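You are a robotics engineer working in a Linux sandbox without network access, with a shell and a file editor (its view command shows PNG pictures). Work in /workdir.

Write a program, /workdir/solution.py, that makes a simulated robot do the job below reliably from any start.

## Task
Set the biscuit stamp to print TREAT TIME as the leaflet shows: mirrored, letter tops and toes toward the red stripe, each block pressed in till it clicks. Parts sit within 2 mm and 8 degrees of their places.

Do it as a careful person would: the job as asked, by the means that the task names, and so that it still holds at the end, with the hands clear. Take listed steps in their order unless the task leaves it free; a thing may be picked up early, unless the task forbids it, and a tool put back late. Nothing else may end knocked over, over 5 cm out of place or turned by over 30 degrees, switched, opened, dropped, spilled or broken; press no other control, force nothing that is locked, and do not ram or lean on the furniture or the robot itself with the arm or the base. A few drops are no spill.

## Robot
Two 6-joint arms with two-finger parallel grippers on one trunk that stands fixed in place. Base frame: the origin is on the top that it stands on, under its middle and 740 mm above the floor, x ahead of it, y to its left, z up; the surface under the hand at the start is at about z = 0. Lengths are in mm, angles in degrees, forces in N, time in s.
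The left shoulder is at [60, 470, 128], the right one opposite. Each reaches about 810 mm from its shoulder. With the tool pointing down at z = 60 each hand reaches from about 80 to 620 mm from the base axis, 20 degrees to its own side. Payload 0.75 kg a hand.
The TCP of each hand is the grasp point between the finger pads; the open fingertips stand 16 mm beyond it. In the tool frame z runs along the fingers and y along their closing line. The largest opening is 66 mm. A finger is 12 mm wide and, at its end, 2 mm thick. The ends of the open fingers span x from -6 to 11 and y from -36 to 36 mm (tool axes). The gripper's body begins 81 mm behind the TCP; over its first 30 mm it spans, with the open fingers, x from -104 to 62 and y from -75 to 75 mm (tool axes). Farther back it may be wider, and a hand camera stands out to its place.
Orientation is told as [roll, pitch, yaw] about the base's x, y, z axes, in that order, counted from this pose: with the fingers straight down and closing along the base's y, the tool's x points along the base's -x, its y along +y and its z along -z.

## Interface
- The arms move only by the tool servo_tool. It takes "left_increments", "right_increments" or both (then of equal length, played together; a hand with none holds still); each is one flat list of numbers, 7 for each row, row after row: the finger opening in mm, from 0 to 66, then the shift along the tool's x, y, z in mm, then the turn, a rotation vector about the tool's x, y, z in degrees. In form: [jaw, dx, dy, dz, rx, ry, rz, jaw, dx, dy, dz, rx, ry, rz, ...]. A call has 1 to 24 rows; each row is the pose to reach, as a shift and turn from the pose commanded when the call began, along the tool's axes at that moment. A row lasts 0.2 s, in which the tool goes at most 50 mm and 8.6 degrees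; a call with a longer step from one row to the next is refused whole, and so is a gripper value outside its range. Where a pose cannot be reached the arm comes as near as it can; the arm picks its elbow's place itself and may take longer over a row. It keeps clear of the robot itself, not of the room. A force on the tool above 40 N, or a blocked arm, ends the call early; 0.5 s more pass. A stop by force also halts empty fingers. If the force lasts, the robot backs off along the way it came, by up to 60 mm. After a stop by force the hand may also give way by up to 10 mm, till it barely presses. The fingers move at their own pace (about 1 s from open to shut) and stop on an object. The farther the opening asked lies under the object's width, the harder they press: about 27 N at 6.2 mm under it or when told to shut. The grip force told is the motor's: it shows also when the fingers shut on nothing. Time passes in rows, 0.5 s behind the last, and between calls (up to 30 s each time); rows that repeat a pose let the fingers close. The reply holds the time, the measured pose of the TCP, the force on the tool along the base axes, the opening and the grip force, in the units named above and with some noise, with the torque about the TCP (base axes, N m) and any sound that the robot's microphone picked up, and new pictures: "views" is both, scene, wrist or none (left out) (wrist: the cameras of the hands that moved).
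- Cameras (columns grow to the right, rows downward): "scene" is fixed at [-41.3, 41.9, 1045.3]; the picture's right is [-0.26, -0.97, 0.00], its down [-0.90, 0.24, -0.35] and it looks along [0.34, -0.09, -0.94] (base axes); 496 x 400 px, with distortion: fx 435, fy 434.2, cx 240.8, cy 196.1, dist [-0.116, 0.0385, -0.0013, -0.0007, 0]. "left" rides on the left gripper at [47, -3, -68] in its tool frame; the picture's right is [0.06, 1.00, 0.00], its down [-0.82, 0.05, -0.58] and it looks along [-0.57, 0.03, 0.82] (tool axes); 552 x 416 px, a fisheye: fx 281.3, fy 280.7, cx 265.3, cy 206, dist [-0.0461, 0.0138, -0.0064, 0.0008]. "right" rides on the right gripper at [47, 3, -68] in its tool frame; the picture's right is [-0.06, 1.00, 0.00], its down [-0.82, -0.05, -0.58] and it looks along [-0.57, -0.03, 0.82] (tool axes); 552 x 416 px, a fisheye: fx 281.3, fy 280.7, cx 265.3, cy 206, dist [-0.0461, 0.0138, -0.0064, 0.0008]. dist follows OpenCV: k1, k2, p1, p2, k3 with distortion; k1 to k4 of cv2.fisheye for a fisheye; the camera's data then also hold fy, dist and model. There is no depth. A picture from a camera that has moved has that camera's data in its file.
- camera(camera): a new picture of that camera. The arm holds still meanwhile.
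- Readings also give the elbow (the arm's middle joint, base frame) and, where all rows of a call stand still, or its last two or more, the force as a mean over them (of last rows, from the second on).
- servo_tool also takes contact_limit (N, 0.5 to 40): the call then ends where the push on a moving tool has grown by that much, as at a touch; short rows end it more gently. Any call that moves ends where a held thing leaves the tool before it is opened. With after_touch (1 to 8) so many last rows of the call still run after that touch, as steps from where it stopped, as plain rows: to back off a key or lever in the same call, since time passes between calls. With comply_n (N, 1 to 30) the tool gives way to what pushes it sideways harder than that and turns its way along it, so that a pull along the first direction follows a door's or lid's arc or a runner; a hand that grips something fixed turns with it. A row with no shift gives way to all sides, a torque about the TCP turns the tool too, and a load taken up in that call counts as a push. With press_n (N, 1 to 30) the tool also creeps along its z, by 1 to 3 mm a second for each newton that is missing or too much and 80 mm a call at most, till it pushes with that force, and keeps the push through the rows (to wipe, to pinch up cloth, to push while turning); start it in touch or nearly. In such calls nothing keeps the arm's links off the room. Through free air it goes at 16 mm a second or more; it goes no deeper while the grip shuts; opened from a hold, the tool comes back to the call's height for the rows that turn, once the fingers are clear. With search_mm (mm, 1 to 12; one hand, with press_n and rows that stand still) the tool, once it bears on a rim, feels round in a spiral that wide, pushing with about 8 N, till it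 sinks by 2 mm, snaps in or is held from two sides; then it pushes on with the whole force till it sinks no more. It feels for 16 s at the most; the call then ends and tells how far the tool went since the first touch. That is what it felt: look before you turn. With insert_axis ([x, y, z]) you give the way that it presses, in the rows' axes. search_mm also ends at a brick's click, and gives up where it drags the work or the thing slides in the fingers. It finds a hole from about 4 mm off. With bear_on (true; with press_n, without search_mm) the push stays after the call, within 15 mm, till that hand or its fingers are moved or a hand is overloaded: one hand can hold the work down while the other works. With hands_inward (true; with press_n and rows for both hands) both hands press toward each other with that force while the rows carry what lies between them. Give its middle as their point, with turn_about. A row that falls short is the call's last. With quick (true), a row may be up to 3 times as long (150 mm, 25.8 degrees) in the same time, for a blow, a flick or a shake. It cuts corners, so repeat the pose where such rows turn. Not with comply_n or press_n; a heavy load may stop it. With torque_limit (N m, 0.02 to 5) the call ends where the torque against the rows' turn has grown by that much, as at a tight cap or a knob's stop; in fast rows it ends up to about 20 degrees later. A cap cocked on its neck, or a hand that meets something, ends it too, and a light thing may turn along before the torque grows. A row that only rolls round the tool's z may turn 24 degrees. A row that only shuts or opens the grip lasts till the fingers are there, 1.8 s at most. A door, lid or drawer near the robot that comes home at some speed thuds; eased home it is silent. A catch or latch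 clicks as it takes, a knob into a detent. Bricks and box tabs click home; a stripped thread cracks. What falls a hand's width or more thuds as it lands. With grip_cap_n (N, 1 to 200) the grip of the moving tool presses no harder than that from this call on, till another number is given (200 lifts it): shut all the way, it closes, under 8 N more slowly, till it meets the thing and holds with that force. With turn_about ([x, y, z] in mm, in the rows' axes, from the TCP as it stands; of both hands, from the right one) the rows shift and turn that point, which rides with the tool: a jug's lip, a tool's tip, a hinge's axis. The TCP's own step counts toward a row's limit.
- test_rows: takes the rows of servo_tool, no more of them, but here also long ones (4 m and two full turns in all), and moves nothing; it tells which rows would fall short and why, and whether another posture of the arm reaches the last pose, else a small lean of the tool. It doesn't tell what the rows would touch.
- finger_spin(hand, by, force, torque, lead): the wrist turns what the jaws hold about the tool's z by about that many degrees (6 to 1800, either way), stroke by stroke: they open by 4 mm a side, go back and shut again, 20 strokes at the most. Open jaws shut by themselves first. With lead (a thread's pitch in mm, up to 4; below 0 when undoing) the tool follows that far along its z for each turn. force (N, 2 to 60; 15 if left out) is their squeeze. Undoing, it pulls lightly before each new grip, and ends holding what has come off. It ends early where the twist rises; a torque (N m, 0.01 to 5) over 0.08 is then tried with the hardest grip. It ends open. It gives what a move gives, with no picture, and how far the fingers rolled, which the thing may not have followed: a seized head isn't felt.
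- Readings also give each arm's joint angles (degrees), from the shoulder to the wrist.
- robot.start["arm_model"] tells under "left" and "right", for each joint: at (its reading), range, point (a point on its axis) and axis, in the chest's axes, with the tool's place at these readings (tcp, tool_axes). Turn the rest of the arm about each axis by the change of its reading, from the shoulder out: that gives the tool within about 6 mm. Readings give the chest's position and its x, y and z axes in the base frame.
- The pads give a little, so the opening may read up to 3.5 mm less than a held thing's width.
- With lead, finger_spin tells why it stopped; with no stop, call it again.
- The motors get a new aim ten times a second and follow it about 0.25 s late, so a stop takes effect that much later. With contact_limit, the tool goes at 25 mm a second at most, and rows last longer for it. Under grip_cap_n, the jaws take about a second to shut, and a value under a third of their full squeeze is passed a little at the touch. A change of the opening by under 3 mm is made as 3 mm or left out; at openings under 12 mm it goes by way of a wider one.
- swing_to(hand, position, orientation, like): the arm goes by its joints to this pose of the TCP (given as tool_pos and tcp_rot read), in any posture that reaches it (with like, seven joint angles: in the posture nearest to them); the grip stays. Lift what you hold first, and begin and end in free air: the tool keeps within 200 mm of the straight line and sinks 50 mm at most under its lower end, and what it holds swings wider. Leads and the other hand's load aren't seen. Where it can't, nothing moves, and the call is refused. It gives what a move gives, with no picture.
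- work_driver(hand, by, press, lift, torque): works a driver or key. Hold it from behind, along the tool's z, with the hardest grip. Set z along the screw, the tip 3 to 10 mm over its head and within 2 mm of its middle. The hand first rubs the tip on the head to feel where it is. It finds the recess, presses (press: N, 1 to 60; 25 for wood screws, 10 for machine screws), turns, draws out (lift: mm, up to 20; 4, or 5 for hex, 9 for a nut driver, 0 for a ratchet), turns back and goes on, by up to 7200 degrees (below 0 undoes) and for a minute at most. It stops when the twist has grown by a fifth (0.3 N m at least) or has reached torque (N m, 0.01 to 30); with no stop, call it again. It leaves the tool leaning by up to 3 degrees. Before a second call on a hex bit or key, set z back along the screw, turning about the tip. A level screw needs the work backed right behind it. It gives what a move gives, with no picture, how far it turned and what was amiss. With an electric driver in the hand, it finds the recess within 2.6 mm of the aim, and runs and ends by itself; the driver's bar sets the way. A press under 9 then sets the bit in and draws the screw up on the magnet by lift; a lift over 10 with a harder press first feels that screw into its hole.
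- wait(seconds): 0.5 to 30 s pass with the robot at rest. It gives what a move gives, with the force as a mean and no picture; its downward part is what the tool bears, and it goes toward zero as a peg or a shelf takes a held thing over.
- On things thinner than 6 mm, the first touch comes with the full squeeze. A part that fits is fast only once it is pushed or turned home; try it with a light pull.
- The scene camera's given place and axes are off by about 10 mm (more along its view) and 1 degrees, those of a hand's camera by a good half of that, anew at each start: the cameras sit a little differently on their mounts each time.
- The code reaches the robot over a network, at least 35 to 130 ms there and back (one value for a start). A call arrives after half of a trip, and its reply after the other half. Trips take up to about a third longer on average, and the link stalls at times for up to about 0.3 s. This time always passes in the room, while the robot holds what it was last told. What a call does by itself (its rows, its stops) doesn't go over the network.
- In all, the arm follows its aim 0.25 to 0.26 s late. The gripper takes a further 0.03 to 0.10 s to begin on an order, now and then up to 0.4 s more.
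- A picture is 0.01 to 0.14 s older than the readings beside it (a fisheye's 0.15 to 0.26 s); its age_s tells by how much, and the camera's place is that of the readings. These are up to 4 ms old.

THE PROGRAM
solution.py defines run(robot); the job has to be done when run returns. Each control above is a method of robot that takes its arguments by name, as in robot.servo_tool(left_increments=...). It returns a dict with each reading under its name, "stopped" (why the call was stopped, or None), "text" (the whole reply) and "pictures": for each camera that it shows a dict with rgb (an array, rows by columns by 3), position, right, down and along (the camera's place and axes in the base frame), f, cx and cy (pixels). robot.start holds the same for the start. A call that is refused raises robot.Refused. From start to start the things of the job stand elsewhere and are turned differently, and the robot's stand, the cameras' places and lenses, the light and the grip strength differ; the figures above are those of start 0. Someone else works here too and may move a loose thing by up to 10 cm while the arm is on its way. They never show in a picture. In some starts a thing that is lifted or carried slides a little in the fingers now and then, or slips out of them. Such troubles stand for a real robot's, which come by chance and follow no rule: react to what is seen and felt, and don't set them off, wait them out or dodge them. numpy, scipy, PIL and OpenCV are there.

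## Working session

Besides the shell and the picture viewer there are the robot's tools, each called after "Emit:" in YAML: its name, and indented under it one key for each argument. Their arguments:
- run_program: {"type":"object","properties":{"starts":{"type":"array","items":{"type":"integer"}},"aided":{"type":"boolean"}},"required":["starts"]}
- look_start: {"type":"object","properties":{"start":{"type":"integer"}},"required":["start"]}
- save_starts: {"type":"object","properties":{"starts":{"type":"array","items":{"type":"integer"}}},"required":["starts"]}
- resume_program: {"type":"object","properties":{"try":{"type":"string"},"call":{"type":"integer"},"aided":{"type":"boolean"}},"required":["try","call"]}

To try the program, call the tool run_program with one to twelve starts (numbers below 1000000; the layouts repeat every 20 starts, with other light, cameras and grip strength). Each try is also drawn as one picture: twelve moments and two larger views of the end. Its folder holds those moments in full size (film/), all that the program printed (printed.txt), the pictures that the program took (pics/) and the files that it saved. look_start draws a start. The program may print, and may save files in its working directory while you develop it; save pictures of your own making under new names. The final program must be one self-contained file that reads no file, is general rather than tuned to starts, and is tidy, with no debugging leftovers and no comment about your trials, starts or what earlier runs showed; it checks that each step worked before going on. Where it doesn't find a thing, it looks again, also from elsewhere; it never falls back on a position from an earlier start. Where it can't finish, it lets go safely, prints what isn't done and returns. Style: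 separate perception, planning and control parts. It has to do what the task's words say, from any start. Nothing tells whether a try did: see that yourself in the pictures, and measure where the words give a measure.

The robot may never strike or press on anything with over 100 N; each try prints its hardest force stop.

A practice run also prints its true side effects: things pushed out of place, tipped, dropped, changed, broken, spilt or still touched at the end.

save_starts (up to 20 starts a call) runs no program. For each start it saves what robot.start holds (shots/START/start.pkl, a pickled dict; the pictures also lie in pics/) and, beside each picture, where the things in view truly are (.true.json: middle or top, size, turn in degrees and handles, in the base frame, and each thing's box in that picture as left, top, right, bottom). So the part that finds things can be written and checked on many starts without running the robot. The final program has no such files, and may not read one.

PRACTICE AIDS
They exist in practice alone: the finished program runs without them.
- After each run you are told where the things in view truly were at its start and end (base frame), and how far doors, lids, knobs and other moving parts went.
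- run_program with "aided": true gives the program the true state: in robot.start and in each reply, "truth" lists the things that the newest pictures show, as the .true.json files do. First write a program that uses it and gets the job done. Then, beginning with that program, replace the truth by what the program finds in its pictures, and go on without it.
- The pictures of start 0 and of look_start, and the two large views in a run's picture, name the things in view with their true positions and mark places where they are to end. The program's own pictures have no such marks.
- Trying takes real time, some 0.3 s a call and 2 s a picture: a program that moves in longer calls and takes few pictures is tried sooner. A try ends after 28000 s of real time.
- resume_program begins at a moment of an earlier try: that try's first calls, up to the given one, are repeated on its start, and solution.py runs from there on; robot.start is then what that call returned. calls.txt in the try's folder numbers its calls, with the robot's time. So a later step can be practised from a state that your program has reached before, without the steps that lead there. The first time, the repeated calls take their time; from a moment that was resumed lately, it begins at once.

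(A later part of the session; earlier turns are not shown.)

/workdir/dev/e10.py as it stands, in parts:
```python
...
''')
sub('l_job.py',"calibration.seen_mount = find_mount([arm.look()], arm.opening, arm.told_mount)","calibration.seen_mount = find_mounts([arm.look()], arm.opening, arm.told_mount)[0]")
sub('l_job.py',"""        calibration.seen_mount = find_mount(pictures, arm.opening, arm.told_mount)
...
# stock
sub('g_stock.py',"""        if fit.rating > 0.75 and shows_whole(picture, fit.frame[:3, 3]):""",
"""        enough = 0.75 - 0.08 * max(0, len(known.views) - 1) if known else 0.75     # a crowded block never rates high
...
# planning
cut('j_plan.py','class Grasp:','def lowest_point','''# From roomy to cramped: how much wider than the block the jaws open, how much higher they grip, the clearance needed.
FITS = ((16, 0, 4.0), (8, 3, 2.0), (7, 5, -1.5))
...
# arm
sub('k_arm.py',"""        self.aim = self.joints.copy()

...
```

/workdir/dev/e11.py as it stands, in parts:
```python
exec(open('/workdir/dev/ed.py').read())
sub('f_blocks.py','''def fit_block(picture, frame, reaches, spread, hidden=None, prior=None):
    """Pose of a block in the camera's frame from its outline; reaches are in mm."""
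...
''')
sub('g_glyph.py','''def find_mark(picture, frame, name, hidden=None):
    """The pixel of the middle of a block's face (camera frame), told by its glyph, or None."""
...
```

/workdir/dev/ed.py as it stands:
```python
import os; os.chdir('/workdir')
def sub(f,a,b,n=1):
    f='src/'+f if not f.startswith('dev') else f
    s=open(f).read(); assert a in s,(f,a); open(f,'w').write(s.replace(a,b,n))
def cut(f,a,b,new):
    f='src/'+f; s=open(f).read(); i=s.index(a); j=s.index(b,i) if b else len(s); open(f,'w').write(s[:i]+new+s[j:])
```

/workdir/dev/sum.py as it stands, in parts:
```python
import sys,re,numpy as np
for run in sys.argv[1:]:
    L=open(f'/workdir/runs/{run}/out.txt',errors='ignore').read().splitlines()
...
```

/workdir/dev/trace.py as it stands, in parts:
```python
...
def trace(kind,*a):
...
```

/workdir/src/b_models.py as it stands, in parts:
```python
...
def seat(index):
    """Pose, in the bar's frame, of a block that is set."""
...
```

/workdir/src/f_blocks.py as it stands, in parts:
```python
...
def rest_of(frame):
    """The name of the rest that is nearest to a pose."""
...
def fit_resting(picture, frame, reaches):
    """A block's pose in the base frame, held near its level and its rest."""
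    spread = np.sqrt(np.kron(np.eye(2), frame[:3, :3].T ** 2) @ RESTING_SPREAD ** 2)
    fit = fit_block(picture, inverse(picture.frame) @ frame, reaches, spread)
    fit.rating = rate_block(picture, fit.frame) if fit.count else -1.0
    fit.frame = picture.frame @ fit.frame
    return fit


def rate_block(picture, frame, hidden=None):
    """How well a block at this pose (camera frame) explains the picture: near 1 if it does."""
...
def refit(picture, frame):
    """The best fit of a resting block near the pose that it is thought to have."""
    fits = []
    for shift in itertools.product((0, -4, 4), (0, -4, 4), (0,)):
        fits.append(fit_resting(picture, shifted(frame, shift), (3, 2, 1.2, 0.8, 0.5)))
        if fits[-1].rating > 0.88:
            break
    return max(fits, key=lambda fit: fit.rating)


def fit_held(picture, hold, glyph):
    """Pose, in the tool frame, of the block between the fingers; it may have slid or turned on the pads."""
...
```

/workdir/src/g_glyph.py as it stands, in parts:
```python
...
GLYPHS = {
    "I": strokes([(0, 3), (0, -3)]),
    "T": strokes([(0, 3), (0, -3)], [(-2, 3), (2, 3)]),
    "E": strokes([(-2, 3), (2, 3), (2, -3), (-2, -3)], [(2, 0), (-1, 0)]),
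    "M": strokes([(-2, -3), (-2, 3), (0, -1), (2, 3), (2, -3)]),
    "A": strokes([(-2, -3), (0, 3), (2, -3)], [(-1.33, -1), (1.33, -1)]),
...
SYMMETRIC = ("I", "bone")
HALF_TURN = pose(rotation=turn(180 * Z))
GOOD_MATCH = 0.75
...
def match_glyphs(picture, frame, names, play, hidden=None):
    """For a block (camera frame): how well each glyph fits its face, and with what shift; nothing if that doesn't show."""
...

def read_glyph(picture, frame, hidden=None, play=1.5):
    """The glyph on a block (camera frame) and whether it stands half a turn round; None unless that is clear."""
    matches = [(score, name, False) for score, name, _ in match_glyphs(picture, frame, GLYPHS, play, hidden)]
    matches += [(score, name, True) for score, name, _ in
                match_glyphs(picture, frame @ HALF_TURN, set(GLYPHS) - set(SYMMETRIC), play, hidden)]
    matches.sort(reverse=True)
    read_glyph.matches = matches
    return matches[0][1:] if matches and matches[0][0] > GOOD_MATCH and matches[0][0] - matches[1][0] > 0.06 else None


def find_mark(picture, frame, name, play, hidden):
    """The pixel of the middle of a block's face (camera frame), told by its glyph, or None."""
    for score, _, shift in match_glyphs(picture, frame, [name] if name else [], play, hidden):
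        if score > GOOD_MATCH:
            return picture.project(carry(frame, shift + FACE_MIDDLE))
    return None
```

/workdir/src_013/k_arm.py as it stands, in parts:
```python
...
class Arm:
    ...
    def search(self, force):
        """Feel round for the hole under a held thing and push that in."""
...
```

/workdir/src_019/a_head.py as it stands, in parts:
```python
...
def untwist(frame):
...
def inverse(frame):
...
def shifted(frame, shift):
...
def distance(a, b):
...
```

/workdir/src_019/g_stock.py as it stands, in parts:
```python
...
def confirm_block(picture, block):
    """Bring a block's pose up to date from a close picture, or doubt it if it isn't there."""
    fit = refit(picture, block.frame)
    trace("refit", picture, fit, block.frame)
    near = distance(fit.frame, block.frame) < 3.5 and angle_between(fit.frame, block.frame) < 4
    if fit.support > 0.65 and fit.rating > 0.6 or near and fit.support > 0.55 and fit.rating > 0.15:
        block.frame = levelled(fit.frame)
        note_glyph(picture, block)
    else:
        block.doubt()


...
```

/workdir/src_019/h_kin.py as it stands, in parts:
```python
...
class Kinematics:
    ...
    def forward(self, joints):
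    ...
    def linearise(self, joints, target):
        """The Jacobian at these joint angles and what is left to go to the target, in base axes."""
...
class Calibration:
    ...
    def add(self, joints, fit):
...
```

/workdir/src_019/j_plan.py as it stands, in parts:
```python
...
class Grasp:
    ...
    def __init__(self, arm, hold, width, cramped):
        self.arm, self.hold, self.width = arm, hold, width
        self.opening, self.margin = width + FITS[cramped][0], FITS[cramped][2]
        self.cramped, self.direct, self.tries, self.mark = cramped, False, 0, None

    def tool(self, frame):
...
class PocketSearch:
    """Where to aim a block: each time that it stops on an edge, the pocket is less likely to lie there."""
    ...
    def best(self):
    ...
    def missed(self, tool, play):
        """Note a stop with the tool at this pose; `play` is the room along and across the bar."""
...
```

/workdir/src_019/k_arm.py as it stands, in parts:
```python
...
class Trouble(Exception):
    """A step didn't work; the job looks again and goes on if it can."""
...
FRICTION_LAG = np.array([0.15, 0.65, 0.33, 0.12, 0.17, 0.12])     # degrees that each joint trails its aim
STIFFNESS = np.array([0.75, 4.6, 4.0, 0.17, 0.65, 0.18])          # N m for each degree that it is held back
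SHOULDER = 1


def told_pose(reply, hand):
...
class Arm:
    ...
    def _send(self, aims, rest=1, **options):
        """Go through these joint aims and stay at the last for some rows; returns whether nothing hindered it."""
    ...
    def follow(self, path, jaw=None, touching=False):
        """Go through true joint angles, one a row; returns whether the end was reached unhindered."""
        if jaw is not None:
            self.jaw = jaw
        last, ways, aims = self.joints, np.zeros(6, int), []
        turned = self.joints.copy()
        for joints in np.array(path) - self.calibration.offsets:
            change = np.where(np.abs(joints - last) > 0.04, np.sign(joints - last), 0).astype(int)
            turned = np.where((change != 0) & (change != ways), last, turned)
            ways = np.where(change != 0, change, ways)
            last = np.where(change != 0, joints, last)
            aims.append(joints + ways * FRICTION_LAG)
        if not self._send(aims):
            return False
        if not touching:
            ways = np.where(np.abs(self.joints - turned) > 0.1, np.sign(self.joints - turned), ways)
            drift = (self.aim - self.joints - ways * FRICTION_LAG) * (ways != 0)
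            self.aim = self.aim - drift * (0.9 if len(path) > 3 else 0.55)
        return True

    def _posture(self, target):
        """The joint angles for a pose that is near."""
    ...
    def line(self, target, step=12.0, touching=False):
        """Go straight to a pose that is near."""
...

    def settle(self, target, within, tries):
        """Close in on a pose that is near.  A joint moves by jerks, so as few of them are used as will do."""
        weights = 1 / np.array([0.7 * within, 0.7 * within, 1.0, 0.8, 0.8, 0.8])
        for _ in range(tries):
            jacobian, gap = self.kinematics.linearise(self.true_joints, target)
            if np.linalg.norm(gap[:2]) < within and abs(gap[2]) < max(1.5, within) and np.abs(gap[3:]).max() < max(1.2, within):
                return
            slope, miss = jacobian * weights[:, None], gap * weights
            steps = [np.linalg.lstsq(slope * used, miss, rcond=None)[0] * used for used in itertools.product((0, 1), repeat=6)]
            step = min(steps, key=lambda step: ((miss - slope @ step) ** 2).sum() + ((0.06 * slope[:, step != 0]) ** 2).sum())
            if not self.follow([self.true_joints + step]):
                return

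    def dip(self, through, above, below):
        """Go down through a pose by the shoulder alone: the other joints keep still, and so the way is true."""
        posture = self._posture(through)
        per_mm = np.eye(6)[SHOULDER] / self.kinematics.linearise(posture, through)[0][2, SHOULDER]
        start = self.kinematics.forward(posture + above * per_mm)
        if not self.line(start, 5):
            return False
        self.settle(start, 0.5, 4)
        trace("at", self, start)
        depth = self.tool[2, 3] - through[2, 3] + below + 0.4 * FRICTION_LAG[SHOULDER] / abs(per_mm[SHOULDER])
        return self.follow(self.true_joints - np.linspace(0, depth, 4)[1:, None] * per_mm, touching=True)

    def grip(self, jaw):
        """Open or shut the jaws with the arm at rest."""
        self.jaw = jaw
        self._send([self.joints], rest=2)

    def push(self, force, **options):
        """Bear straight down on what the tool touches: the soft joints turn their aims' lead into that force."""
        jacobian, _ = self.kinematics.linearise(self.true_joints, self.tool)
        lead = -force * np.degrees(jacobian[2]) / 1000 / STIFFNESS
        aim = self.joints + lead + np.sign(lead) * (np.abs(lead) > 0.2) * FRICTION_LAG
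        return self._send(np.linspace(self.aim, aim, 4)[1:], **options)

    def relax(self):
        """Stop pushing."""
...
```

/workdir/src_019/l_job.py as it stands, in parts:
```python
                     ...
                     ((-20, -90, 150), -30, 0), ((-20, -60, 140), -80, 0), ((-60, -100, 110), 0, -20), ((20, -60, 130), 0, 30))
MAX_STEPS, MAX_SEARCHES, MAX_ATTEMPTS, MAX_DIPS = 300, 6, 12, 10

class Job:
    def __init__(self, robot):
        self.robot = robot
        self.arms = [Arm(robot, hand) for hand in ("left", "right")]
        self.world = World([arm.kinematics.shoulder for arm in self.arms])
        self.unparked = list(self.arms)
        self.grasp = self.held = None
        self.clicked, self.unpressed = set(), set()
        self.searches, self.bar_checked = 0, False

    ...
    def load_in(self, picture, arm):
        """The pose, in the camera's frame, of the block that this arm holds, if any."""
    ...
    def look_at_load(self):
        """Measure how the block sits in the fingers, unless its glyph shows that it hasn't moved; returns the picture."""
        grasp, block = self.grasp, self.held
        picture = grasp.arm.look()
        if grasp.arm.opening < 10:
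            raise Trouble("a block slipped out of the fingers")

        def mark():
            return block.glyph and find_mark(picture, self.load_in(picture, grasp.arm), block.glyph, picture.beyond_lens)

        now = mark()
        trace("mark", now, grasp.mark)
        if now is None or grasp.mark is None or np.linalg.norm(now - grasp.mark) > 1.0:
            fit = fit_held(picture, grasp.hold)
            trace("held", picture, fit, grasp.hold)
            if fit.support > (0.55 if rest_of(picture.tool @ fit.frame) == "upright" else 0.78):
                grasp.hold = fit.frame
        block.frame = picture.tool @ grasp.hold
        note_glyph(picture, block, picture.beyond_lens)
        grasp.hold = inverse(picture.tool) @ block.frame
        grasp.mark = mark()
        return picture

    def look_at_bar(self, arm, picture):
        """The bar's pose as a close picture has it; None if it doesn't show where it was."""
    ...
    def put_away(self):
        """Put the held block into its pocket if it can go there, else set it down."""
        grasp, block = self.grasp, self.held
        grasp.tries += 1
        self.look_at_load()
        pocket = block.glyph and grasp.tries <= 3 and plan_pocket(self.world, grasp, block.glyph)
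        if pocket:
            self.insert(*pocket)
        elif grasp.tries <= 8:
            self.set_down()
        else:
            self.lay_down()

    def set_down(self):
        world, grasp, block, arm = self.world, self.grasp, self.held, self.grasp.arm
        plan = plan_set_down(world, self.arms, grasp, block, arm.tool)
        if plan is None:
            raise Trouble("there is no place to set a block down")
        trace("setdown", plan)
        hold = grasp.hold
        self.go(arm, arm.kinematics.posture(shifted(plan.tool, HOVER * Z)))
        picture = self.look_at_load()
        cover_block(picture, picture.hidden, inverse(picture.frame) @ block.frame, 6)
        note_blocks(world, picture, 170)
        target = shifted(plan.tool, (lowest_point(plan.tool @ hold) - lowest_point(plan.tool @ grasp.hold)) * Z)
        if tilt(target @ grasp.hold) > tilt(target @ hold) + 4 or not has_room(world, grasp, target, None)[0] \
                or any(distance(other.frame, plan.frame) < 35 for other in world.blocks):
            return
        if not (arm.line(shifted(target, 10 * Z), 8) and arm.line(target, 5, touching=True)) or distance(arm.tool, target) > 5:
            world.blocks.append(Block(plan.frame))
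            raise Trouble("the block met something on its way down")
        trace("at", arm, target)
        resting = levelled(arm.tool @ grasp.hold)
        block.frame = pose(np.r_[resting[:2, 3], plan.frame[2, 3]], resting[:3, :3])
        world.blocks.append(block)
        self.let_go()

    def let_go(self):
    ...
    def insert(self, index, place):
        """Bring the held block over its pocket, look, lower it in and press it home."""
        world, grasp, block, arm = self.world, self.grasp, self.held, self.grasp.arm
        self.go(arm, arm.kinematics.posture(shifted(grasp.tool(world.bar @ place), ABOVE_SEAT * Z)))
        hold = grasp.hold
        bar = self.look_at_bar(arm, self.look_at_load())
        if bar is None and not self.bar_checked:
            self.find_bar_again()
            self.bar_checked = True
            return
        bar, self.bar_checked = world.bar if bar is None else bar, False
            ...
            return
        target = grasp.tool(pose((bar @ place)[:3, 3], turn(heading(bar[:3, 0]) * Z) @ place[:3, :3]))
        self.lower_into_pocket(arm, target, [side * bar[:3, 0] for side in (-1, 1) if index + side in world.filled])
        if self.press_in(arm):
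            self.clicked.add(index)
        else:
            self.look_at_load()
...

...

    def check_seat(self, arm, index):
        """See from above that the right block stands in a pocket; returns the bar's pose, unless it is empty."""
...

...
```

```bash
cd /workdir && cat > dev/e12.py <<'EOF'
exec(open('/workdir/dev/ed.py').read())
# glyph evidence
sub('f_blocks.py','''    fit.rating = rate_block(picture, fit.frame) if fit.count else -1.0
    fit.frame = picture.frame @ fit.frame
''','''    fit.rating = rate_block(picture, fit.frame) if fit.count else -1.0
    for score, *_ in rank_glyphs(picture, fit.frame)[:1] if fit.rating > 0 else []:
        fit.rating += np.clip(2 * (score - 0.8), -0.4, 0.25 * (rest_of(frame) == "upright"))
    fit.frame = picture.frame @ fit.frame
''')
sub('f_blocks.py','''    """A block's pose in the base frame, held near its level and its rest."""''','''    """A block's pose in the base frame, held near its level and its rest; a face in view has to show a glyph."""''')
cut('g_glyph.py','def read_glyph','def find_mark','''def rank_glyphs(picture, frame, hidden=None, play=1.5):
    """(score, glyph, whether half a turn round) for all that a block's face may show, the best first."""
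    matches = [(score, name, False) for score, name, _ in match_glyphs(picture, frame, GLYPHS, play, hidden)]
    matches += [(score, name, True) for score, name, _ in
                match_glyphs(picture, frame @ HALF_TURN, set(GLYPHS) - set(SYMMETRIC), play, hidden)]
    return sorted(matches, reverse=True)


def read_glyph(picture, frame, hidden=None, play=1.5):
    """The glyph on a block (camera frame) and whether it stands half a turn round; None unless that is clear."""
    matches = rank_glyphs(picture, frame, hidden, play)
    read_glyph.matches = matches
    return matches[0][1:] if matches and matches[0][0] > GOOD_MATCH and matches[0][0] - matches[1][0] > 0.06 else None


''')
sub('g_stock.py','if fit.support > 0.65 and fit.rating > 0.6 or near','if fit.rating > 1 or fit.support > 0.65 and fit.rating > 0.6 or near')
sub('f_blocks.py','''        if fits[-1].rating > 0.88:''','''        if fits[-1].rating > 0.88 and fits[-1].support > 0.75:''')
# control
sub('k_arm.py','SHOULDER = 1\n','SHOULDER = 1\nTOUCH, DIP_FORCE = 8.5, 11.0                                      # N upward: surely a touch; the most that a dip bears\n')
sub('k_arm.py','''        if not touching:
            ways =''','''        if not touching and self.force[2] > TOUCH:
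            self.relax()
            return False
        if not touching:
            ways =''')
cut('k_arm.py','    def settle','    def grip','''    def settle(self, target, within, tries):
        """Close in on a pose that is near; returns whether nothing was in the way.

        A joint moves by jerks, so as few of them are used as will do.
        """
        weights = 1 / np.array([0.7 * within, 0.7 * within, 1.0, 0.8, 0.8, 0.8])
        for _ in range(tries):
            jacobian, gap = self.kinematics.linearise(self.true_joints, target)
            if np.linalg.norm(gap[:2]) < within and abs(gap[2]) < max(1.5, within) and np.abs(gap[3:]).max() < max(1.2, within):
                break
            slope, miss = jacobian * weights[:, None], gap * weights
            steps = [np.linalg.lstsq(slope * used, miss, rcond=None)[0] * used for used in itertools.product((0, 1), repeat=6)]
            step = min(steps, key=lambda step: ((miss - slope @ step) ** 2).sum() + ((0.06 * slope[:, step != 0]) ** 2).sum())
            if not self.follow([self.true_joints + step]):
                return False
        return True

    def dip(self, through, above, below):
        """Go down through a pose by the shoulder alone: the other joints keep still, and so the way is true."""
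        posture = self._posture(through)
        mm_per_degree = self.kinematics.linearise(posture, through)[0][2, SHOULDER]
        per_mm = np.eye(6)[SHOULDER] / mm_per_degree
        start = self.kinematics.forward(posture + above * per_mm)
        if self.line(start, 5) and self.settle(start, 0.5, 4):
            trace("at", self, start)
            below = min(below + 0.4 * FRICTION_LAG[SHOULDER] * abs(mm_per_degree),
                        max(5.5, DIP_FORCE * np.degrees(mm_per_degree ** 2) / 1000 / STIFFNESS[SHOULDER]))
            depth = self.tool[2, 3] - through[2, 3] + below
            self.follow(self.true_joints - np.linspace(0, depth, 4)[1:, None] * per_mm, touching=True)

''')
sub('k_arm.py','def push(self, force, **options):','def push(self, force):')
sub('k_arm.py','self._send(np.linspace(self.aim, aim, 4)[1:], **options)','self._send(np.linspace(self.aim, aim, 4)[1:])')
sub('j_plan.py','self.cramped, self.direct, self.tries, self.mark = cramped, False, 0, None','self.cramped, self.direct, self.tries, self.mark, self.dipped = cramped, False, 0, None, False')
# job
sub('l_job.py','MAX_STEPS, MAX_SEARCHES, MAX_ATTEMPTS, MAX_DIPS = 300, 6, 12, 10','MAX_STEPS, MAX_SEARCHES, MAX_ATTEMPTS, MAX_DIPS = 300, 6, 12, 9\nPUSHES = (14, 22, 30, 38, 46)                 # N\nIN_POCKET, ON_RIM, ON_HEADS = 3.3, 5.0, 12.3  # what a block\'s height over its seat tells')
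sub('l_job.py','self.searches, self.bar_checked = 0, False','self.searches, self.bar_checked, self.click_force = 0, False, PUSHES[1]')
sub('l_job.py','find_mark(picture, self.load_in(picture, grasp.arm), block.glyph, picture.beyond_lens)','find_mark(picture, self.load_in(picture, grasp.arm), block.glyph, 2.5, picture.beyond_lens)')
sub('l_job.py','return block.glyph and find_mark','return find_mark')
sub('l_job.py','fit = fit_held(picture, grasp.hold)','fit = fit_held(picture, grasp.hold, block.glyph)')
sub('l_job.py','pocket = block.glyph and grasp.tries <= 3 and','pocket = block.glyph and grasp.tries <= 3 and not grasp.dipped and')
sub('l_job.py','''        if not (arm.line(shifted(target, 10 * Z), 8) and arm.line(target, 5, touching=True)) or distance(arm.tool, target) > 5:''','''        if not (arm.line(shifted(target, 10 * Z), 8) and arm.line(target, 5, touching=True)) \\
                or arm.tool[2, 3] > target[2, 3] + 4.5 or distance(arm.tool, target) > 12:''')
cut('l_job.py','        self.lower_into_pocket(arm, target, [side','    def check_seat','''        grasp.dipped, grasp.mark = True, None     # a touch may turn the block in the fingers
        height = self.lower_into_pocket(arm, target, [side * bar[:3, 0] for side in (-1, 1) if index + side in world.filled])
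        if self.press_in(arm, PUSHES[-1] if height < IN_POCKET else self.click_force):
            self.clicked.add(index)
        elif height < IN_POCKET and self.holds_in_pocket(place):
            self.unpressed.add(index)
        else:
            raise Trouble("the block didn't click into its pocket")
        world.filled.add(index)
        self.let_go()
        self.check_seat(arm, index)

    @staticmethod
    def lower_into_pocket(arm, target, neighbours):
        """Pass the neighbours' heads, then the pocket's rim; returns the block's height over its seat.

        A block that stops on either is lifted and aimed anew.
        """
        search, arm.clicked = PocketSearch(target), False
        arm.settle(shifted(target, 27 * Z), 1.0, 3)
        past_heads = not neighbours
        for _ in range(MAX_DIPS):
            if past_heads:
                arm.dip(shifted(search.best(), 7 * Z), 3, 8)
            else:
                arm.dip(shifted(search.best(), 15 * Z - 0.8 * sum(neighbours)), 3.5, 5.5)
            trace("dip", arm, target)
            height = arm.tool[2, 3] - target[2, 3]
            if arm.popped or height > 20:
                break
            if arm.clicked or height < ON_RIM:
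                return height
            if past_heads or height > ON_HEADS:
                search.missed(arm.tool, (1.2, 9.0) if height > ON_HEADS else (0.8, 0.8))
            past_heads = height <= ON_HEADS
        raise Trouble("the block didn't go into its pocket")

    def press_in(self, arm, most):
        """Push harder and harder until it clicks; returns whether it did."""
        for force in PUSHES:
            if arm.clicked or arm.popped or force > most:
                break
            free = arm.push(force)
            trace("pushed", force, arm.force, arm.tool[:3, 3], arm.clicked)
            if arm.clicked:
                self.click_force = max(self.click_force, force)
            if not free:
                break
        arm.relax()
        return arm.clicked

    def holds_in_pocket(self, place):
        """Whether the picture has the held block upright and deep in its pocket."""
        grasp = self.grasp
        bar = self.look_at_bar(grasp.arm, self.look_at_load())
        off = untwist(inverse((self.world.bar if bar is None else bar) @ place) @ self.held.frame)
        return grasp.mark is not None and np.linalg.norm(off[:2]) < 2.5 and off[2] < 4.5 and np.linalg.norm(off[3:]) < 6

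''')
sub('l_job.py','''        if self.press_in(arm):
            self.clicked.add(index)
        self.unpressed.remove(index)''','''        if self.press_in(arm, self.click_force + 8 if index in self.clicked else PUSHES[-1]):
            self.clicked.add(index)
        self.unpressed.remove(index)''')
EOF
python dev/e12.py && ./b.sh && grep -n "TOUCH" -r src
```

```text
src/k_arm.py:13:TOUCH, DIP_FORCE = 8.5, 11.0                                      # N upward: surely a touch; the most that a dip bears
src/k_arm.py:98:        if not touching and self.force[2] > TOUCH:
```

```bash
cd /workdir && python - <<'EOF'
exec(open('/workdir/dev/ed.py').read())
sub('l_job.py','''            if arm.popped or height > 20:
                break
            if arm.clicked or height < ON_RIM:
                return height
''','''            if height < ON_RIM or arm.clicked and not arm.popped:
                return height
            if arm.popped or height > 20:
                break
''')
sub('l_job.py','''        grasp.dipped, grasp.mark = True, None     # a touch may turn the block in the fingers
''','''        grasp.dipped = True     # a touch may turn the block in the fingers
''')
sub('l_job.py','if now is None or grasp.mark is None or','if grasp.dipped or now is None or grasp.mark is None or')
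EOF
./b.sh; sed -i 's/^for run in sys.argv\[1:\]:/for run in [r.split("\/")[-1] for r in sys.argv[1:]]:/' dev/sum.py
```

```text
(no output)
```

Emit:
run_program:
  starts: [13,17,18,19,26,33,41,52]

```text
start 13: the program ran to its end; ended at 1079 s after 683 calls; force stops 0; side effects: none; picture: runs/020_start13/film.png
truly, at the start (base frame, mm): type block middle [418.0, -154.0, 21.0], turned -168.0 degrees; type block middle [303.0, -187.0, 21.0], turned 146.0 degrees; type block middle [335.0, -369.0, 21.0], turned -170.0 degrees; type block middle [257.0, 90.0, 21.0], turned 30.0 degrees; type block middle [212.0, 161.0, 21.0], turned 8.0 degrees; type block middle [105.0, -172.0, 9.0], turned 105.0 degrees; type block middle [102.0, 173.0, 12.0], turned 153.0 degrees; type block middle [170.0, -56.0, 21.0], turned 40.0 degrees; type block middle [399.0, -316.0, 21.0], turned -56.0 degrees; type block middle [317.0, -71.0, 21.0], turned -1.0 degrees; type block middle [369.0, -111.0, 21.0], turned -180.0 degrees; type block middle [383.0, 99.0, 21.0], turned -130.0 degrees; stamp bar middle [233.0, -70.0, 28.0], turned -90.0 degrees; stamp parts board middle [285.0, -70.0, 10.0], turned -90.0 degrees; stamp leaflet middle [596.0, -257.0, 133.0], turned -83.0 degrees; carton leaflet middle [631.0, 260.0, 133.0], turned 90.0 degrees
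truly, at the end (base frame, mm): type block middle [232.0, -170.0, 49.0], turned -90.0 degrees; type block middle [232.0, -116.0, 49.0], turned -90.0 degrees; type block middle [232.0, -8.0, 49.0], turned -90.0 degrees; type block middle [232.0, -26.0, 49.0], turned 90.0 degrees; type block middle [232.0, -44.0, 49.0], turned -90.0 degrees; type block middle [232.0, -62.0, 49.0], turned 90.0 degrees; type block middle [232.0, -80.0, 49.0], turned -90.0 degrees; type block middle [232.0, -98.0, 49.0], turned -90.0 degrees; type block middle [233.0, 10.0, 49.0], turned -90.0 degrees; type block middle [232.0, -134.0, 49.0], turned -90.0 degrees; type block middle [232.0, -152.0, 49.0], turned -90.0 degrees; type block middle [233.0, 28.0, 49.0], turned -90.0 degrees; stamp bar middle [232.0, -71.0, 28.0], turned -90.0 degrees; stamp leaflet middle [596.0, -257.0, 133.0], turned -83.0 degrees
truly, parts that move: brown carton front top flap turns from 90 (shut) to 0 (open) degrees: 0 at the start, 0 to 0 on the way, 0 at the end
The stamp is set.

start 17: the program ran to its end; ended at 1004 s after 654 calls; force stops 0; side effects: none; picture: runs/020_start17/film.png
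truly, at the start (base frame, mm): type block middle [382.0, -174.0, 21.0], turned -14.0 degrees; type block middle [284.0, -51.0, 21.0], turned -139.0 degrees; type block middle [282.0, -225.0, 21.0], turned 94.0 degrees; type block middle [388.0, 72.0, 21.0], turned -103.0 degrees; type block middle [165.0, 147.0, 21.0], turned 145.0 degrees; type block middle [142.0, 17.0, 21.0], turned -127.0 degrees; type block middle [169.0, 269.0, 21.0], turned -96.0 degrees; type block middle [167.0, -36.0, 21.0], turned -114.0 degrees; type block middle [396.0, -220.0, 21.0], turned -27.0 degrees; type block middle [406.0, 199.0, 21.0], turned 49.0 degrees; type block middle [361.0, 120.0, 21.0], turned 134.0 degrees; type block middle [404.0, -1.0, 21.0], turned -88.0 degrees; stamp bar middle [233.0, 30.0, 28.0], turned -90.0 degrees; stamp parts board middle [285.0, 30.0, 10.0], turned -90.0 degrees; stamp leaflet middle [597.0, -89.0, 133.0], turned -84.0 degrees; carton leaflet middle [631.0, 360.0, 133.0], turned 90.0 degrees
truly, at the end (base frame, mm): type block middle [232.0, -68.0, 49.0], turned -90.0 degrees; type block middle [233.0, 112.0, 49.0], turned -90.0 degrees; type block middle [233.0, 94.0, 49.0], turned -89.0 degrees; type block middle [233.0, 76.0, 49.0], turned -90.0 degrees; type block middle [232.0, -50.0, 49.0], turned -90.0 degrees; type block middle [232.0, 40.0, 49.0], turned -90.0 degrees; type block middle [233.0, 58.0, 49.0], turned -90.0 degrees; type block middle [232.0, 4.0, 49.0], turned -90.0 degrees; type block middle [232.0, -14.0, 49.0], turned -91.0 degrees; type block middle [232.0, -32.0, 49.0], turned -90.0 degrees; type block middle [232.0, 22.0, 49.0], turned -90.0 degrees; type block middle [233.0, 130.0, 49.0], turned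 -90.0 degrees; carton leaflet middle [631.0, 360.0, 133.0], turned 90.0 degrees
The stamp is set.

start 18: the program ran to its end; ended at 1145 s after 700 calls; force stops 0; side effects: none; picture: runs/020_start18/film.png
truly, at the start (base frame, mm): type block middle [281.0, -160.0, 21.0], turned 53.0 degrees; type block middle [325.0, 85.0, 21.0], turned 118.0 degrees; type block middle [246.0, -308.0, 21.0], turned 22.0 degrees; type block middle [256.0, -35.0, 21.0], turned -44.0 degrees; type block middle [110.0, 47.0, 21.0], turned 150.0 degrees; type block middle [91.0, 10.0, 21.0], turned 88.0 degrees; type block middle [169.0, 172.0, 21.0], turned -81.0 degrees; type block middle [119.0, -101.0, 21.0], turned -74.0 degrees; type block middle [326.0, -273.0, 21.0], turned 115.0 degrees; type block middle [239.0, -124.0, 21.0], turned 78.0 degrees; type block middle [265.0, 56.0, 21.0], turned 71.0 degrees; type block middle [330.0, -11.0, 21.0], turned -18.0 degrees; stamp bar middle [183.0, -20.0, 28.0], turned -90.0 degrees; stamp parts board middle [235.0, -20.0, 10.0], turned -90.0 degrees; stamp leaflet middle [543.0, -161.0, 133.0], turned -92.0 degrees; carton leaflet middle [581.0, 310.0, 133.0], turned 90.0 degrees
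truly, at the end (base frame, mm): type block middle [182.0, -120.0, 49.0], turned -91.0 degrees; type block middle [183.0, 60.0, 49.0], turned -90.0 degrees; type block middle [183.0, 42.0, 49.0], turned -90.0 degrees; type block middle [182.0, 24.0, 49.0], turned 90.0 degrees; type block middle [182.0, -30.0, 49.0], turned -90.0 degrees; type block middle [182.0, -12.0, 49.0], turned 90.0 degrees; type block middle [182.0, 6.0, 49.0], turned -90.0 degrees; type block middle [182.0, -48.0, 49.0], turned -90.0 degrees; type block middle [182.0, -66.0, 49.0], turned -90.0 degrees; type block middle [182.0, -84.0, 49.0], turned -90.0 degrees; type block middle [182.0, -102.0, 49.0], turned -90.0 degrees; type block middle [183.0, 78.0, 49.0], turned -90.0 degrees; carton leaflet middle [581.0, 310.0, 133.0], turned 90.0 degrees; stamp leaflet middle [543.0, -161.0, 133.0], turned -92.0 degrees
The stamp is set.

start 19: the program ran to its end; ended at 1152 s after 716 calls; force stops 0; side effects: none; picture: runs/020_start19/film.png
truly, at the start (base frame, mm): type block middle [319.0, 139.0, 21.0], turned -68.0 degrees; type block middle [372.0, -129.0, 21.0], turned 64.0 degrees; type block middle [392.0, -258.0, 21.0], turned -138.0 degrees; type block middle [393.0, 98.0, 21.0], turned 157.0 degrees; type block middle [183.0, -14.0, 21.0], turned 141.0 degrees; type block middle [107.0, -222.0, 13.0], turned -175.0 degrees; type block middle [141.0, 86.0, 21.0], turned 19.0 degrees; type block middle [126.0, -153.0, 21.0], turned 139.0 degrees; type block middle [406.0, -216.0, 21.0], turned -16.0 degrees; type block middle [366.0, -57.0, 21.0], turned 168.0 degrees; type block middle [277.0, -112.0, 21.0], turned 162.0 degrees; type block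 middle [292.0, 29.0, 21.0], turned -86.0 degrees; stamp parts board middle [285.0, 30.0, 10.0], turned -90.0 degrees; stamp bar middle [233.0, 30.0, 28.0], turned -90.0 degrees; stamp leaflet middle [591.0, -156.0, 133.0], turned -88.0 degrees; carton leaflet middle [631.0, 360.0, 133.0], turned 90.0 degrees
truly, at the end (base frame, mm): type block middle [232.0, -68.0, 49.0], turned -90.0 degrees; type block middle [232.0, 112.0, 49.0], turned -90.0 degrees; type block middle [232.0, 94.0, 49.0], turned -90.0 degrees; type block middle [232.0, 76.0, 49.0], turned -90.0 degrees; type block middle [232.0, 22.0, 49.0], turned -90.0 degrees; type block middle [232.0, 40.0, 49.0], turned 90.0 degrees; type block middle [232.0, 58.0, 49.0], turned -90.0 degrees; type block middle [232.0, 4.0, 49.0], turned -90.0 degrees; type block middle [232.0, -14.0, 49.0], turned -90.0 degrees; type block middle [232.0, -32.0, 49.0], turned -90.0 degrees; type block middle [232.0, -50.0, 49.0], turned -91.0 degrees; type block middle [232.0, 130.0, 49.0], turned -90.0 degrees
The stamp is set.

start 26: the program ran to its end; ended at 984 s after 613 calls; force stops 0; side effects: none; picture: runs/020_start26/film.png
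truly, at the start (base frame, mm): type block middle [361.0, -62.0, 21.0], turned -60.0 degrees; type block middle [297.0, 17.0, 21.0], turned 46.0 degrees; type block middle [364.0, -210.0, 21.0], turned 79.0 degrees; type block middle [343.0, 34.0, 21.0], turned -38.0 degrees; type block middle [121.0, 343.0, 21.0], turned 144.0 degrees; type block middle [81.0, -137.0, 21.0], turned 137.0 degrees; type block middle [126.0, 15.0, 21.0], turned 166.0 degrees; type block middle [110.0, -73.0, 21.0], turned -80.0 degrees; type block middle [226.0, -281.0, 21.0], turned 145.0 degrees; type block middle [334.0, 207.0, 21.0], turned 12.0 degrees; type block middle [315.0, -168.0, 21.0], turned -26.0 degrees; type block middle [263.0, 216.0, 21.0], turned -79.0 degrees; stamp leaflet middle [568.0, -111.0, 133.0], turned -93.0 degrees; stamp parts board middle [235.0, 30.0, 10.0], turned -90.0 degrees; stamp bar middle [183.0, 30.0, 28.0], turned -90.0 degrees; carton leaflet middle [581.0, 360.0, 133.0], turned 90.0 degrees
truly, at the end (base frame, mm): type block middle [182.0, -68.0, 49.0], turned -89.0 degrees; type block middle [182.0, -14.0, 49.0], turned -90.0 degrees; type block middle [182.0, 94.0, 49.0], turned -90.0 degrees; type block middle [182.0, 76.0, 49.0], turned 90.0 degrees; type block middle [182.0, 22.0, 49.0], turned -90.0 degrees; type block middle [182.0, 40.0, 49.0], turned 90.0 degrees; type block middle [182.0, 58.0, 49.0], turned -90.0 degrees; type block middle [182.0, 4.0, 49.0], turned -90.0 degrees; type block middle [182.0, 112.0, 49.0], turned -90.0 degrees; type block middle [182.0, -32.0, 49.0], turned -90.0 degrees; type block middle [182.0, -50.0, 49.0], turned -90.0 degrees; type block middle [182.0, 130.0, 49.0], turned -90.0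 degrees; carton leaflet middle [581.0, 360.0, 133.0], turned 90.0 degrees
The stamp is set.

start 33: the program ran to its end; ended at 1034 s after 647 calls; force stops 0; side effects: none; picture: runs/020_start33/film.png
truly, at the start (base frame, mm): type block middle [418.0, -154.0, 21.0], turned -168.0 degrees; type block middle [303.0, -187.0, 21.0], turned 146.0 degrees; type block middle [335.0, -369.0, 21.0], turned -170.0 degrees; type block middle [257.0, 90.0, 21.0], turned 30.0 degrees; type block middle [212.0, 161.0, 21.0], turned 8.0 degrees; type block middle [105.0, -172.0, 9.0], turned 105.0 degrees; type block middle [102.0, 173.0, 12.0], turned 153.0 degrees; type block middle [170.0, -56.0, 21.0], turned 40.0 degrees; type block middle [399.0, -316.0, 21.0], turned -56.0 degrees; type block middle [317.0, -71.0, 21.0], turned -1.0 degrees; type block middle [369.0, -111.0, 21.0], turned -180.0 degrees; type block middle [383.0, 99.0, 21.0], turned -130.0 degrees; stamp bar middle [233.0, -70.0, 28.0], turned -90.0 degrees; stamp parts board middle [285.0, -70.0, 10.0], turned -90.0 degrees; stamp leaflet middle [596.0, -257.0, 133.0], turned -83.0 degrees; carton leaflet middle [631.0, 260.0, 133.0], turned 90.0 degrees
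truly, at the end (base frame, mm): type block middle [232.0, -169.0, 49.0], turned -90.0 degrees; type block middle [232.0, -115.0, 49.0], turned -90.0 degrees; type block middle [232.0, -7.0, 49.0], turned -90.0 degrees; type block middle [232.0, -25.0, 49.0], turned 90.0 degrees; type block middle [232.0, -43.0, 49.0], turned -90.0 degrees; type block middle [232.0, -61.0, 49.0], turned -90.0 degrees; type block middle [232.0, -79.0, 49.0], turned -90.0 degrees; type block middle [232.0, -97.0, 49.0], turned -90.0 degrees; type block middle [232.0, 11.0, 49.0], turned -90.0 degrees; type block middle [232.0, -133.0, 49.0], turned -90.0 degrees; type block middle [232.0, -151.0, 49.0], turned -90.0 degrees; type block middle [232.0, 29.0, 49.0], turned -90.0 degrees; stamp leaflet middle [596.0, -257.0, 133.0], turned -83.0 degrees; stamp bar middle [232.0, -70.0, 28.0], turned -90.0 degrees
truly, parts that move: brown carton front top flap turns from 90 (shut) to 0 (open) degrees: 0 at the start, 0 to 0 on the way, 0 at the end
The stamp is set.

start 41: the program ran to its end; ended at 1134 s after 751 calls; force stops 0; side effects: none; picture: runs/020_start41/film.png
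truly, at the start (base frame, mm): type block middle [289.0, -164.0, 21.0], turned -3.0 degrees; type block middle [403.0, 106.0, 21.0], turned -140.0 degrees; type block middle [255.0, -345.0, 21.0], turned 55.0 degrees; type block middle [403.0, -47.0, 21.0], turned 96.0 degrees; type block middle [143.0, 162.0, 21.0], turned 50.0 degrees; type block middle [204.0, -238.0, 21.0], turned 41.0 degrees; type block middle [154.0, -10.0, 21.0], turned 49.0 degrees; type block middle [142.0, -241.0, 21.0], turned -134.0 degrees; type block middle [295.0, -332.0, 21.0], turned -4.0 degrees; type block middle [288.0, -89.0, 21.0], turned 19.0 degrees; type block middle [396.0, 11.0, 21.0], turned -25.0 degrees; type block middle [375.0, -92.0, 21.0], turned 153.0 degrees; stamp parts board middle [285.0, -70.0, 10.0], turned -90.0 degrees; stamp bar middle [233.0, -70.0, 28.0], turned -90.0 degrees; stamp leaflet middle [568.0, -187.0, 133.0], turned -90.0 degrees; carton leaflet middle [631.0, 260.0, 133.0], turned 90.0 degrees
truly, at the end (base frame, mm): type block middle [232.0, 29.0, 49.0], turned -90.0 degrees; type block middle [232.0, 11.0, 49.0], turned -91.0 degrees; type block middle [232.0, -7.0, 49.0], turned -90.0 degrees; type block middle [232.0, -25.0, 49.0], turned -90.0 degrees; type block middle [232.0, -43.0, 49.0], turned -90.0 degrees; type block middle [232.0, -61.0, 49.0], turned 90.0 degrees; type block middle [232.0, -79.0, 49.0], turned -90.0 degrees; type block middle [232.0, -97.0, 49.0], turned -90.0 degrees; type block middle [232.0, -115.0, 49.0], turned -90.0 degrees; type block middle [232.0, -133.0, 49.0], turned -89.0 degrees; type block middle [232.0, -151.0, 49.0], turned -89.0 degrees; type block middle [232.0, -169.0, 49.0], turned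 -90.0 degrees; stamp bar middle [232.0, -70.0, 28.0], turned -90.0 degrees
The stamp is set.

start 52: the program ran to its end; ended at 1033 s after 651 calls; force stops 0; side effects: none; picture: runs/020_start52/film.png
truly, at the start (base frame, mm): type block middle [392.0, -160.0, 21.0], turned -166.0 degrees; type block middle [407.0, -55.0, 21.0], turned -164.0 degrees; type block middle [247.0, -287.0, 21.0], turned -97.0 degrees; type block middle [282.0, 195.0, 21.0], turned -105.0 degrees; type block middle [125.0, 239.0, 21.0], turned 156.0 degrees; type block middle [138.0, 56.0, 21.0], turned -86.0 degrees; type block middle [169.0, 144.0, 21.0], turned -161.0 degrees; type block middle [150.0, -245.0, 21.0], turned 84.0 degrees; type block middle [376.0, -226.0, 21.0], turned -45.0 degrees; type block middle [329.0, 156.0, 21.0], turned 107.0 degrees; type block middle [393.0, -113.0, 21.0], turned -155.0 degrees; type block middle [413.0, 29.0, 21.0], turned 124.0 degrees; stamp parts board middle [285.0, 30.0, 10.0], turned -90.0 degrees; stamp bar middle [233.0, 30.0, 28.0], turned -90.0 degrees; stamp leaflet middle [592.0, -168.0, 133.0], turned -97.0 degrees; carton leaflet middle [631.0, 360.0, 133.0], turned 90.0 degrees
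truly, at the end (base frame, mm): type block middle [232.0, 128.0, 49.0], turned -90.0 degrees; type block middle [232.0, 110.0, 49.0], turned -90.0 degrees; type block middle [232.0, 92.0, 49.0], turned -90.0 degrees; type block middle [232.0, 74.0, 49.0], turned -90.0 degrees; type block middle [232.0, 20.0, 49.0], turned -90.0 degrees; type block middle [232.0, 38.0, 49.0], turned -90.0 degrees; type block middle [232.0, 56.0, 49.0], turned -90.0 degrees; type block middle [232.0, 2.0, 49.0], turned -90.0 degrees; type block middle [232.0, -16.0, 49.0], turned -89.0 degrees; type block middle [232.0, -34.0, 49.0], turned -90.0 degrees; type block middle [232.0, -52.0, 49.0], turned -90.0 degrees; type block middle [232.0, -70.0, 49.0], turned -90.0 degrees
The stamp is set.
```

```bash
cd /workdir && wc -l src/*.py solution.py && ls runs | tail -12 && cat b.sh
```

```text
    99 src/a_head.py
    48 src/b_models.py
   168 src/c_picture.py
   106 src/d_bar.py
    57 src/e_fingers.py
   242 src/f_blocks.py
    85 src/g_glyph.py
    68 src/g_stock.py
   140 src/h_kin.py
   156 src/i_paths.py
   199 src/j_plan.py
   171 src/k_arm.py
   455 src/l_job.py
  2069 solution.py
  4063 total
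019_start15
019_start16
019_start6
019_start9
020_start13
020_start17
020_start18
020_start19
020_start26
020_start33
020_start41
020_start52
#!/bin/bash
# dev build: sources + trace + extra files
cd /workdir; cat src/*.py dev/trace.py "$@" > solution.py; python -m py_compile solution.py
```

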